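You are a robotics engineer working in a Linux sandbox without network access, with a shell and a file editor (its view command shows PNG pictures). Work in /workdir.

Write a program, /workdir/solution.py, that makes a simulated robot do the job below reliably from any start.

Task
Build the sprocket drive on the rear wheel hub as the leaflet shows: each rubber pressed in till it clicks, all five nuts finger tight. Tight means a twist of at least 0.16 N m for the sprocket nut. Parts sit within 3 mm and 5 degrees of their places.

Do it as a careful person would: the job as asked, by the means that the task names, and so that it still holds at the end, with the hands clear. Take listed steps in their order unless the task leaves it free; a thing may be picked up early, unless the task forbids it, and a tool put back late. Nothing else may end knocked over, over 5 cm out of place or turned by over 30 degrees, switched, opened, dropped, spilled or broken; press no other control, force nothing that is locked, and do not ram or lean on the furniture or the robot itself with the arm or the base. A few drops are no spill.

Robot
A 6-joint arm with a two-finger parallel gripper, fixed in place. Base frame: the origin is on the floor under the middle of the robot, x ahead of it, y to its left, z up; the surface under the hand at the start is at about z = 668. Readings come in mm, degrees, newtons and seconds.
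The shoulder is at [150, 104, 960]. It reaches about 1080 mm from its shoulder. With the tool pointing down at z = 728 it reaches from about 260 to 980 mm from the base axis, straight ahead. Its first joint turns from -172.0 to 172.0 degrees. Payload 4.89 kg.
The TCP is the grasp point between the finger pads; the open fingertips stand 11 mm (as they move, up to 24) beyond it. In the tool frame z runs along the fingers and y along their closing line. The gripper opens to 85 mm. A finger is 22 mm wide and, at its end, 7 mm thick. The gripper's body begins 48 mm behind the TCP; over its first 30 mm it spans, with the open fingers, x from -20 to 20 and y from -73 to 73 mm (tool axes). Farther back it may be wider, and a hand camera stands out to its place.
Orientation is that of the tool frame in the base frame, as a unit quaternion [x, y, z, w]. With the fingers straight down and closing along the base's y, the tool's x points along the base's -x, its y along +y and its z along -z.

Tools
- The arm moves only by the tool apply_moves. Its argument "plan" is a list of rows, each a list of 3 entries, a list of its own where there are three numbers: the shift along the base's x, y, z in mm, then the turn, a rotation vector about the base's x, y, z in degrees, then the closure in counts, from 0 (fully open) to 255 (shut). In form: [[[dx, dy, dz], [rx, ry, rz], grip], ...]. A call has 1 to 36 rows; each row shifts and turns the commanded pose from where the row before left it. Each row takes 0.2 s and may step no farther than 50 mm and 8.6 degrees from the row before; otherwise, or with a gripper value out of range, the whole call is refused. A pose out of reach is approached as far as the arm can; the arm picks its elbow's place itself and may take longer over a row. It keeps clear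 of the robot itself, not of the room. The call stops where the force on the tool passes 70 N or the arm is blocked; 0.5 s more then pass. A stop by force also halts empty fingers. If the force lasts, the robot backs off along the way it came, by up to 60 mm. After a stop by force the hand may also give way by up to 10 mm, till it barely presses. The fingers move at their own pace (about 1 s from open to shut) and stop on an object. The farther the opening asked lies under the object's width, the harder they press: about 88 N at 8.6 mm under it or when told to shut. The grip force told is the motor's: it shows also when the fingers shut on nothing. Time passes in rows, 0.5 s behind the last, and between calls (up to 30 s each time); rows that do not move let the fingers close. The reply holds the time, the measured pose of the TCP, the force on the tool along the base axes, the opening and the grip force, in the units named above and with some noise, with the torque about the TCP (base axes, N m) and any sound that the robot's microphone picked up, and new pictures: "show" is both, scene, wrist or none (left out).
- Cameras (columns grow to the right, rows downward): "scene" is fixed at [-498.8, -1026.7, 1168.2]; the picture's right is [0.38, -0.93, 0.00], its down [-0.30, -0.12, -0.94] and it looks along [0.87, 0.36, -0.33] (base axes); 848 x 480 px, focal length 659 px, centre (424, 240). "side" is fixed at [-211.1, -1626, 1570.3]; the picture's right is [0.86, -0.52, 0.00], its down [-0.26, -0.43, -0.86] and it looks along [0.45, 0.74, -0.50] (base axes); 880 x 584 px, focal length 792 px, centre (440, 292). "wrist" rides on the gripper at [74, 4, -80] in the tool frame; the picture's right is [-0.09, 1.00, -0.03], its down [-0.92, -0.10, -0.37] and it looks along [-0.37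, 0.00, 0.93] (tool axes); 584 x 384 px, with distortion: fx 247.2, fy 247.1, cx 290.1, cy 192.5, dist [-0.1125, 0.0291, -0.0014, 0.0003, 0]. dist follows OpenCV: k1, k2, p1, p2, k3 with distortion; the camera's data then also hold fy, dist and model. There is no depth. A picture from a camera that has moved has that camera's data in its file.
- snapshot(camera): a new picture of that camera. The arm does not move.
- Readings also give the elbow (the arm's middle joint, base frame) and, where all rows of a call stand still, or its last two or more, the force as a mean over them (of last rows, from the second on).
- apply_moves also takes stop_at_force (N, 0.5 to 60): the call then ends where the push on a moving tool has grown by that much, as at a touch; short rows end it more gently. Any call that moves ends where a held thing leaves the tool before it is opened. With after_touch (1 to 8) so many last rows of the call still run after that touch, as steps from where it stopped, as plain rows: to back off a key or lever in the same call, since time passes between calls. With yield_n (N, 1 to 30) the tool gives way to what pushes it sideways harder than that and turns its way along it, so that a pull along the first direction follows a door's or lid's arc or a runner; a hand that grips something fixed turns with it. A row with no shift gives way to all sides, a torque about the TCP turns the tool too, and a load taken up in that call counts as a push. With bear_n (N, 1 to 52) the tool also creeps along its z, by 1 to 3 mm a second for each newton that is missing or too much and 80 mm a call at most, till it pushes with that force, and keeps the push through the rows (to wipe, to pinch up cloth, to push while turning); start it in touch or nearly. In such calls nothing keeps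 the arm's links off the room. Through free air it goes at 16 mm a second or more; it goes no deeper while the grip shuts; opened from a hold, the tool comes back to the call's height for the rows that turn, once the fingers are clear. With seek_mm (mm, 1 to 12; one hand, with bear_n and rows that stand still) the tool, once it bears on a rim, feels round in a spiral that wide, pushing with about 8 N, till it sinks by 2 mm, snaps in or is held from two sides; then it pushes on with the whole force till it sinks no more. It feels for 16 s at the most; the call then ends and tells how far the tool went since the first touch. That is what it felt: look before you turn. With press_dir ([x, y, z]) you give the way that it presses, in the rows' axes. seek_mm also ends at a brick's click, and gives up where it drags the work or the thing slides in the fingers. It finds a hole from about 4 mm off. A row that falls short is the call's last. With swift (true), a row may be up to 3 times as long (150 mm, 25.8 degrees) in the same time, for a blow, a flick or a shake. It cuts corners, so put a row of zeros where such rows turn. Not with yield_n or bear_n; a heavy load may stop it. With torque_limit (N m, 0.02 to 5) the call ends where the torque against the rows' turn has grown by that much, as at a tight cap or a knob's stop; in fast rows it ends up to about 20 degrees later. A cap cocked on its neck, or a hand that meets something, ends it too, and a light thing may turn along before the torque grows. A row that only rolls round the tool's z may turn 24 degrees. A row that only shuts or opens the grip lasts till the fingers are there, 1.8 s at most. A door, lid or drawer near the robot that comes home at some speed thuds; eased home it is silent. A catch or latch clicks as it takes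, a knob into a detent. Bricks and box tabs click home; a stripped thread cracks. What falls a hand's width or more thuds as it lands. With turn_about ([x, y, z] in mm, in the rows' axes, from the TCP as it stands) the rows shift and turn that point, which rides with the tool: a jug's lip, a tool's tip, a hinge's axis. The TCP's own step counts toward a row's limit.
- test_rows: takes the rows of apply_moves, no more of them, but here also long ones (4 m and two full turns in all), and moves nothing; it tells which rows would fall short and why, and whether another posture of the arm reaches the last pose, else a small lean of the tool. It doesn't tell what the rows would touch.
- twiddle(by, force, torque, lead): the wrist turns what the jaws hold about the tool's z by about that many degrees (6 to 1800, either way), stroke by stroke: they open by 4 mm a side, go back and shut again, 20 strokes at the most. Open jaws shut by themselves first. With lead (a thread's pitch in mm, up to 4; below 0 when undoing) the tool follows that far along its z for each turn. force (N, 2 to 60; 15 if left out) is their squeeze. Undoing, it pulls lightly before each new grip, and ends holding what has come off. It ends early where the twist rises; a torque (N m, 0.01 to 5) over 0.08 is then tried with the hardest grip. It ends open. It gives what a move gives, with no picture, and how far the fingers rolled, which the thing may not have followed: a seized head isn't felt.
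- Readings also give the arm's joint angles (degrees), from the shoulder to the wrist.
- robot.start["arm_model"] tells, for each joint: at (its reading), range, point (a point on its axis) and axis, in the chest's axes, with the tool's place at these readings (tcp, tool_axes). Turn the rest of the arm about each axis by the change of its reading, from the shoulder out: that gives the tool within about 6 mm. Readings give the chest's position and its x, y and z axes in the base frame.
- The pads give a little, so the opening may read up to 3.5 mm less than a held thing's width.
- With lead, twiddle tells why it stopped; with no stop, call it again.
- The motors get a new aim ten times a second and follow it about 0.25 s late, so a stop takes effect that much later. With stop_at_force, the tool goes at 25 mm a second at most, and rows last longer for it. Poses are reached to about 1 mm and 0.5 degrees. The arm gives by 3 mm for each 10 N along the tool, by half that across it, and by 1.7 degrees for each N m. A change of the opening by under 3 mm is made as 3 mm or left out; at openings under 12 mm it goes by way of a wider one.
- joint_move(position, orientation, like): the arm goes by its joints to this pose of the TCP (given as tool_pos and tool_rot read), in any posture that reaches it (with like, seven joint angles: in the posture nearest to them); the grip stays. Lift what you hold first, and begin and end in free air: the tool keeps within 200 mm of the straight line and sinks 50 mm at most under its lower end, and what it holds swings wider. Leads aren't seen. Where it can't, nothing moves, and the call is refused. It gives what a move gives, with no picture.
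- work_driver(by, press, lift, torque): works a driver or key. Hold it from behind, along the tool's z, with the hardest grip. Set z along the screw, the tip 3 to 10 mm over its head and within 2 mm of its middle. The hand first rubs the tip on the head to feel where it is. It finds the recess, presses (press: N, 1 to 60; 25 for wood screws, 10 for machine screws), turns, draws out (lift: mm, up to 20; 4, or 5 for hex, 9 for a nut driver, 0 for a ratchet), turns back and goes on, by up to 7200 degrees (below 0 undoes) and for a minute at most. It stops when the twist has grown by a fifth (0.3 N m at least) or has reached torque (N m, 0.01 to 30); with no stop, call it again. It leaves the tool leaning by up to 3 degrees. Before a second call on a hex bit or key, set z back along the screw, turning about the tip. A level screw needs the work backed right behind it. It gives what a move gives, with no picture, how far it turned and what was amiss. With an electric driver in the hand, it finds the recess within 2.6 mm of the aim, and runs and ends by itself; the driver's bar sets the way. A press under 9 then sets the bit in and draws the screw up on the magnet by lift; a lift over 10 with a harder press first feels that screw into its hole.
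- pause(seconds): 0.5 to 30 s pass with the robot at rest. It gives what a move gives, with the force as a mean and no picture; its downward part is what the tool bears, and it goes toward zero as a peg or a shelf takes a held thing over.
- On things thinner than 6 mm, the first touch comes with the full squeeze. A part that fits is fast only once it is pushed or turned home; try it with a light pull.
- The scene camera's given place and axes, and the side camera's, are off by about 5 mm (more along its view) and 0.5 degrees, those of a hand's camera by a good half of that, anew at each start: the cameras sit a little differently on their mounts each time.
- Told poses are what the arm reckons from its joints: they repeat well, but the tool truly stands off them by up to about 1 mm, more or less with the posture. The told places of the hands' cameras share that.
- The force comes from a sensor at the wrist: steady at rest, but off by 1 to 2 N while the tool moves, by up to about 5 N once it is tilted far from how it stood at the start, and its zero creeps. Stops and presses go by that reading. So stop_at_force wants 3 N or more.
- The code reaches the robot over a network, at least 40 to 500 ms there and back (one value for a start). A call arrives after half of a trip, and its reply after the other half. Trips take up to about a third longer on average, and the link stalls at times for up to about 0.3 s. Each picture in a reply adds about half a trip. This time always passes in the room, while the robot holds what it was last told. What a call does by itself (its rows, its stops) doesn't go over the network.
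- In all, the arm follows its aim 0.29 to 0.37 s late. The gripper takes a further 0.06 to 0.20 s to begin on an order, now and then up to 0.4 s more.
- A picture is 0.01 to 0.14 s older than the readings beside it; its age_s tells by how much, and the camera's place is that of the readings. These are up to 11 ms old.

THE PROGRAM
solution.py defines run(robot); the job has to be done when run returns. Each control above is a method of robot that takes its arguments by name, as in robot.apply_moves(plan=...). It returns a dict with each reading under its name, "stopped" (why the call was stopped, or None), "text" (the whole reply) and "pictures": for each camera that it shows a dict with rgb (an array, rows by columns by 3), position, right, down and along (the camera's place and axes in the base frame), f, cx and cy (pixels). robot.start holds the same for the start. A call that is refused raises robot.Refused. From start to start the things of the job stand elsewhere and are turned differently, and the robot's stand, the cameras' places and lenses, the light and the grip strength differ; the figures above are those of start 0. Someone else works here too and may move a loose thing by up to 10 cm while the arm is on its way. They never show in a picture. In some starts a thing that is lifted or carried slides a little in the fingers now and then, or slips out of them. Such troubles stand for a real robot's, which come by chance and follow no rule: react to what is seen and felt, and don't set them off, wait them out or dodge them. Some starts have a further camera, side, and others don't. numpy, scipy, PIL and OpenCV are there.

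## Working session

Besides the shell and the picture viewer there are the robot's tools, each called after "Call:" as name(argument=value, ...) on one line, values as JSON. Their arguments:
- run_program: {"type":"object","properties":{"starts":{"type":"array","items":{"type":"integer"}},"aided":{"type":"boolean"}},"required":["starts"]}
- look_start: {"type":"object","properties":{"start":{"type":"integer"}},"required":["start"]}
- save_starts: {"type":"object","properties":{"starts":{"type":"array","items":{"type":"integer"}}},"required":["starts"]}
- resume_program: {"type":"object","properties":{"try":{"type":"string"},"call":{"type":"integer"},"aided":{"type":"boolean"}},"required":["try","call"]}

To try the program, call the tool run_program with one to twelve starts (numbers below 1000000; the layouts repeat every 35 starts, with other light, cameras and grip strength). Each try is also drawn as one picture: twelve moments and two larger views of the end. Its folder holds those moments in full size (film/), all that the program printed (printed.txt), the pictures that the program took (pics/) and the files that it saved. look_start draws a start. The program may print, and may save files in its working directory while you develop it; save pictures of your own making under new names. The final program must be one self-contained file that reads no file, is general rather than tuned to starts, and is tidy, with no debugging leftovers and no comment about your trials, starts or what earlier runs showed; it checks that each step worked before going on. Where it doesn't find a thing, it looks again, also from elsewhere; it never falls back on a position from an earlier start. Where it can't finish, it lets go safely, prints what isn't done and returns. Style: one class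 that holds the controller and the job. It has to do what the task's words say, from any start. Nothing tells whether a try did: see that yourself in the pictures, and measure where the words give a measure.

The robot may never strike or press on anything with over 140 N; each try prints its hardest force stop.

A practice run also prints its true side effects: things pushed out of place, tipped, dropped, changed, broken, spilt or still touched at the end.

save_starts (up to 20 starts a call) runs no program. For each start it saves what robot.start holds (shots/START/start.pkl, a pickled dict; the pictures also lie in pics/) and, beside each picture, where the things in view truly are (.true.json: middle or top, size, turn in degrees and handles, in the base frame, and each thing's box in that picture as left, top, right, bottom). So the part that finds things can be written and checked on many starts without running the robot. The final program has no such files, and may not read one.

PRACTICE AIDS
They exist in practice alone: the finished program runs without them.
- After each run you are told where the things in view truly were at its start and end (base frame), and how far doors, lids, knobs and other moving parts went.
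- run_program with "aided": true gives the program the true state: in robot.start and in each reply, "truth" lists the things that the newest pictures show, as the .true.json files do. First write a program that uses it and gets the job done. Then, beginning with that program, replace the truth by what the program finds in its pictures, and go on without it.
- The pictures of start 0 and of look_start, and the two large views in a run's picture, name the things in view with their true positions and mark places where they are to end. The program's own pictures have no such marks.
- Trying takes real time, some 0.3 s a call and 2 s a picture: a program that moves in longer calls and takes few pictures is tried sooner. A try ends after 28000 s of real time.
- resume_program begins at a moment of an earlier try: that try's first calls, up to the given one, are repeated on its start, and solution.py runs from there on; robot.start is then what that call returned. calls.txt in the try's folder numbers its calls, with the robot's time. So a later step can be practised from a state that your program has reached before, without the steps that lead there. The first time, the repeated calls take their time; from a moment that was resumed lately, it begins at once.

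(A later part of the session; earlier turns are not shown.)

View /workdir/tmp/m.png

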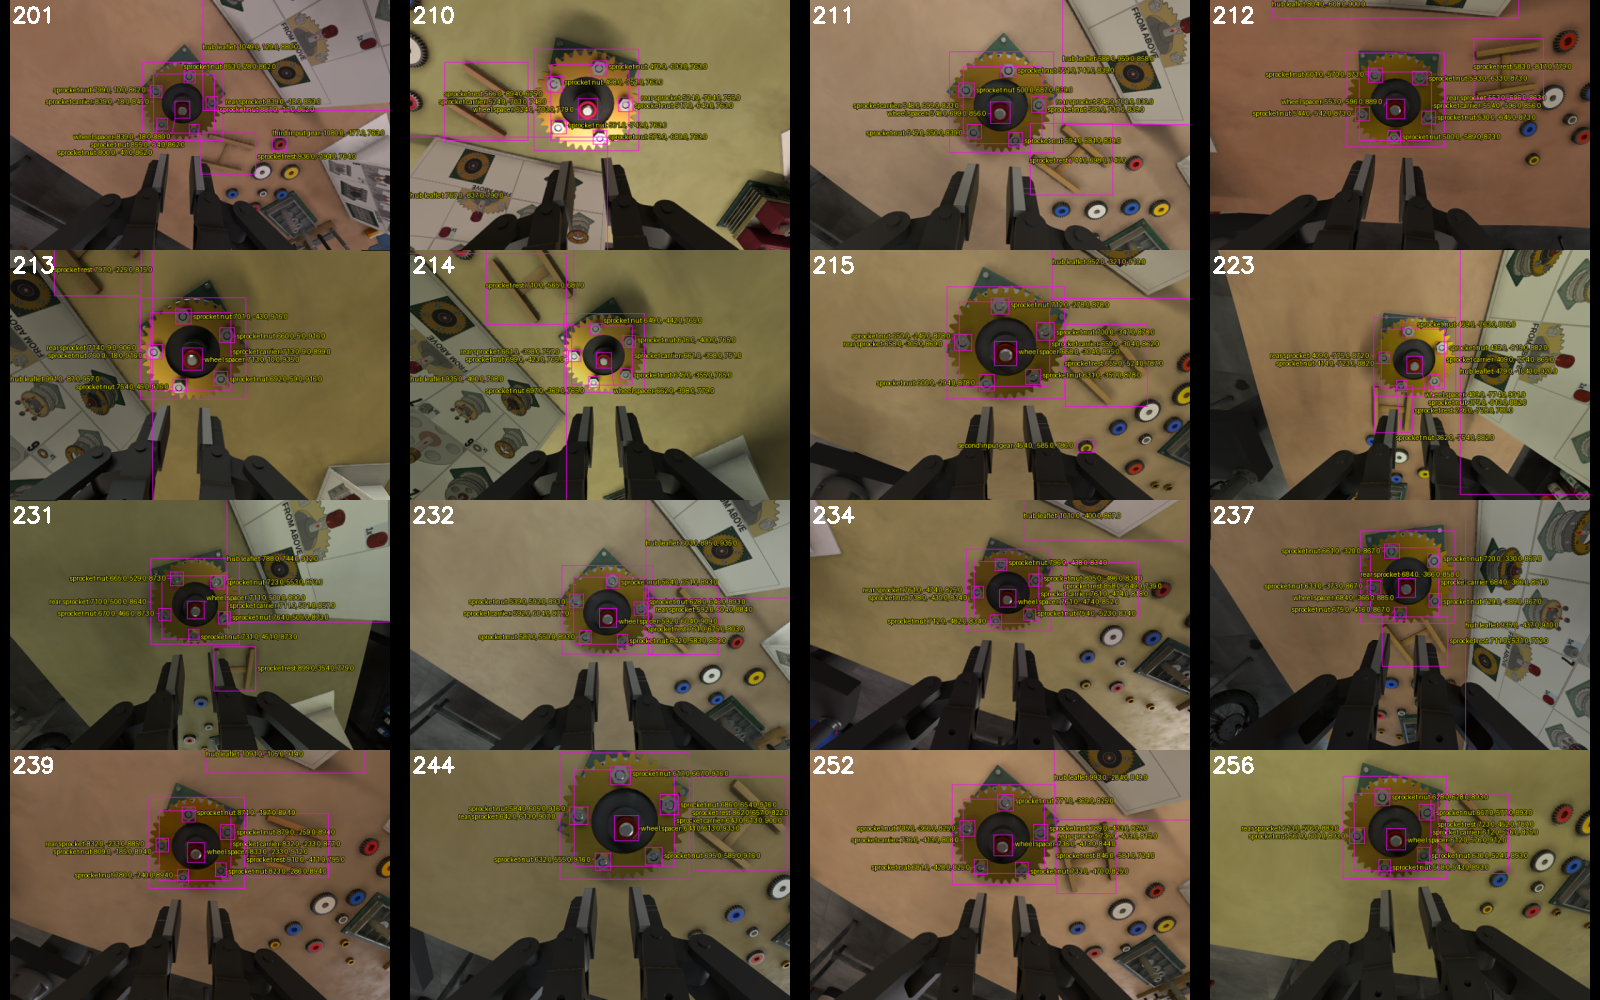

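View /workdir/tmp/m2.png

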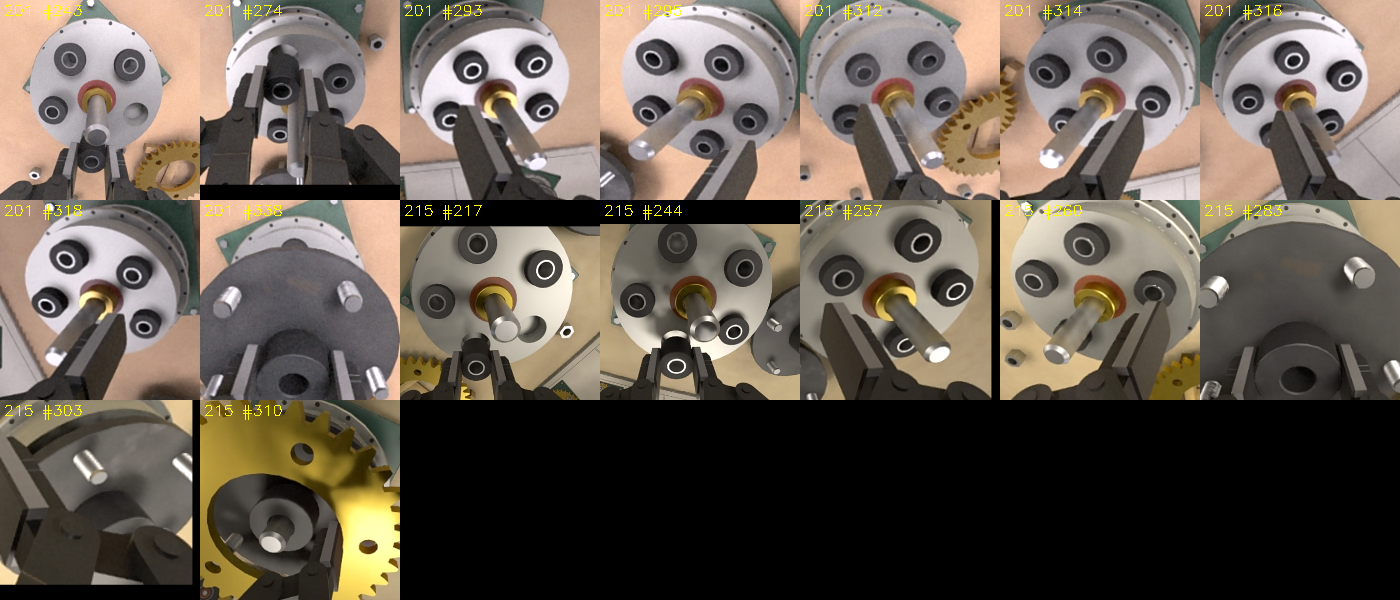

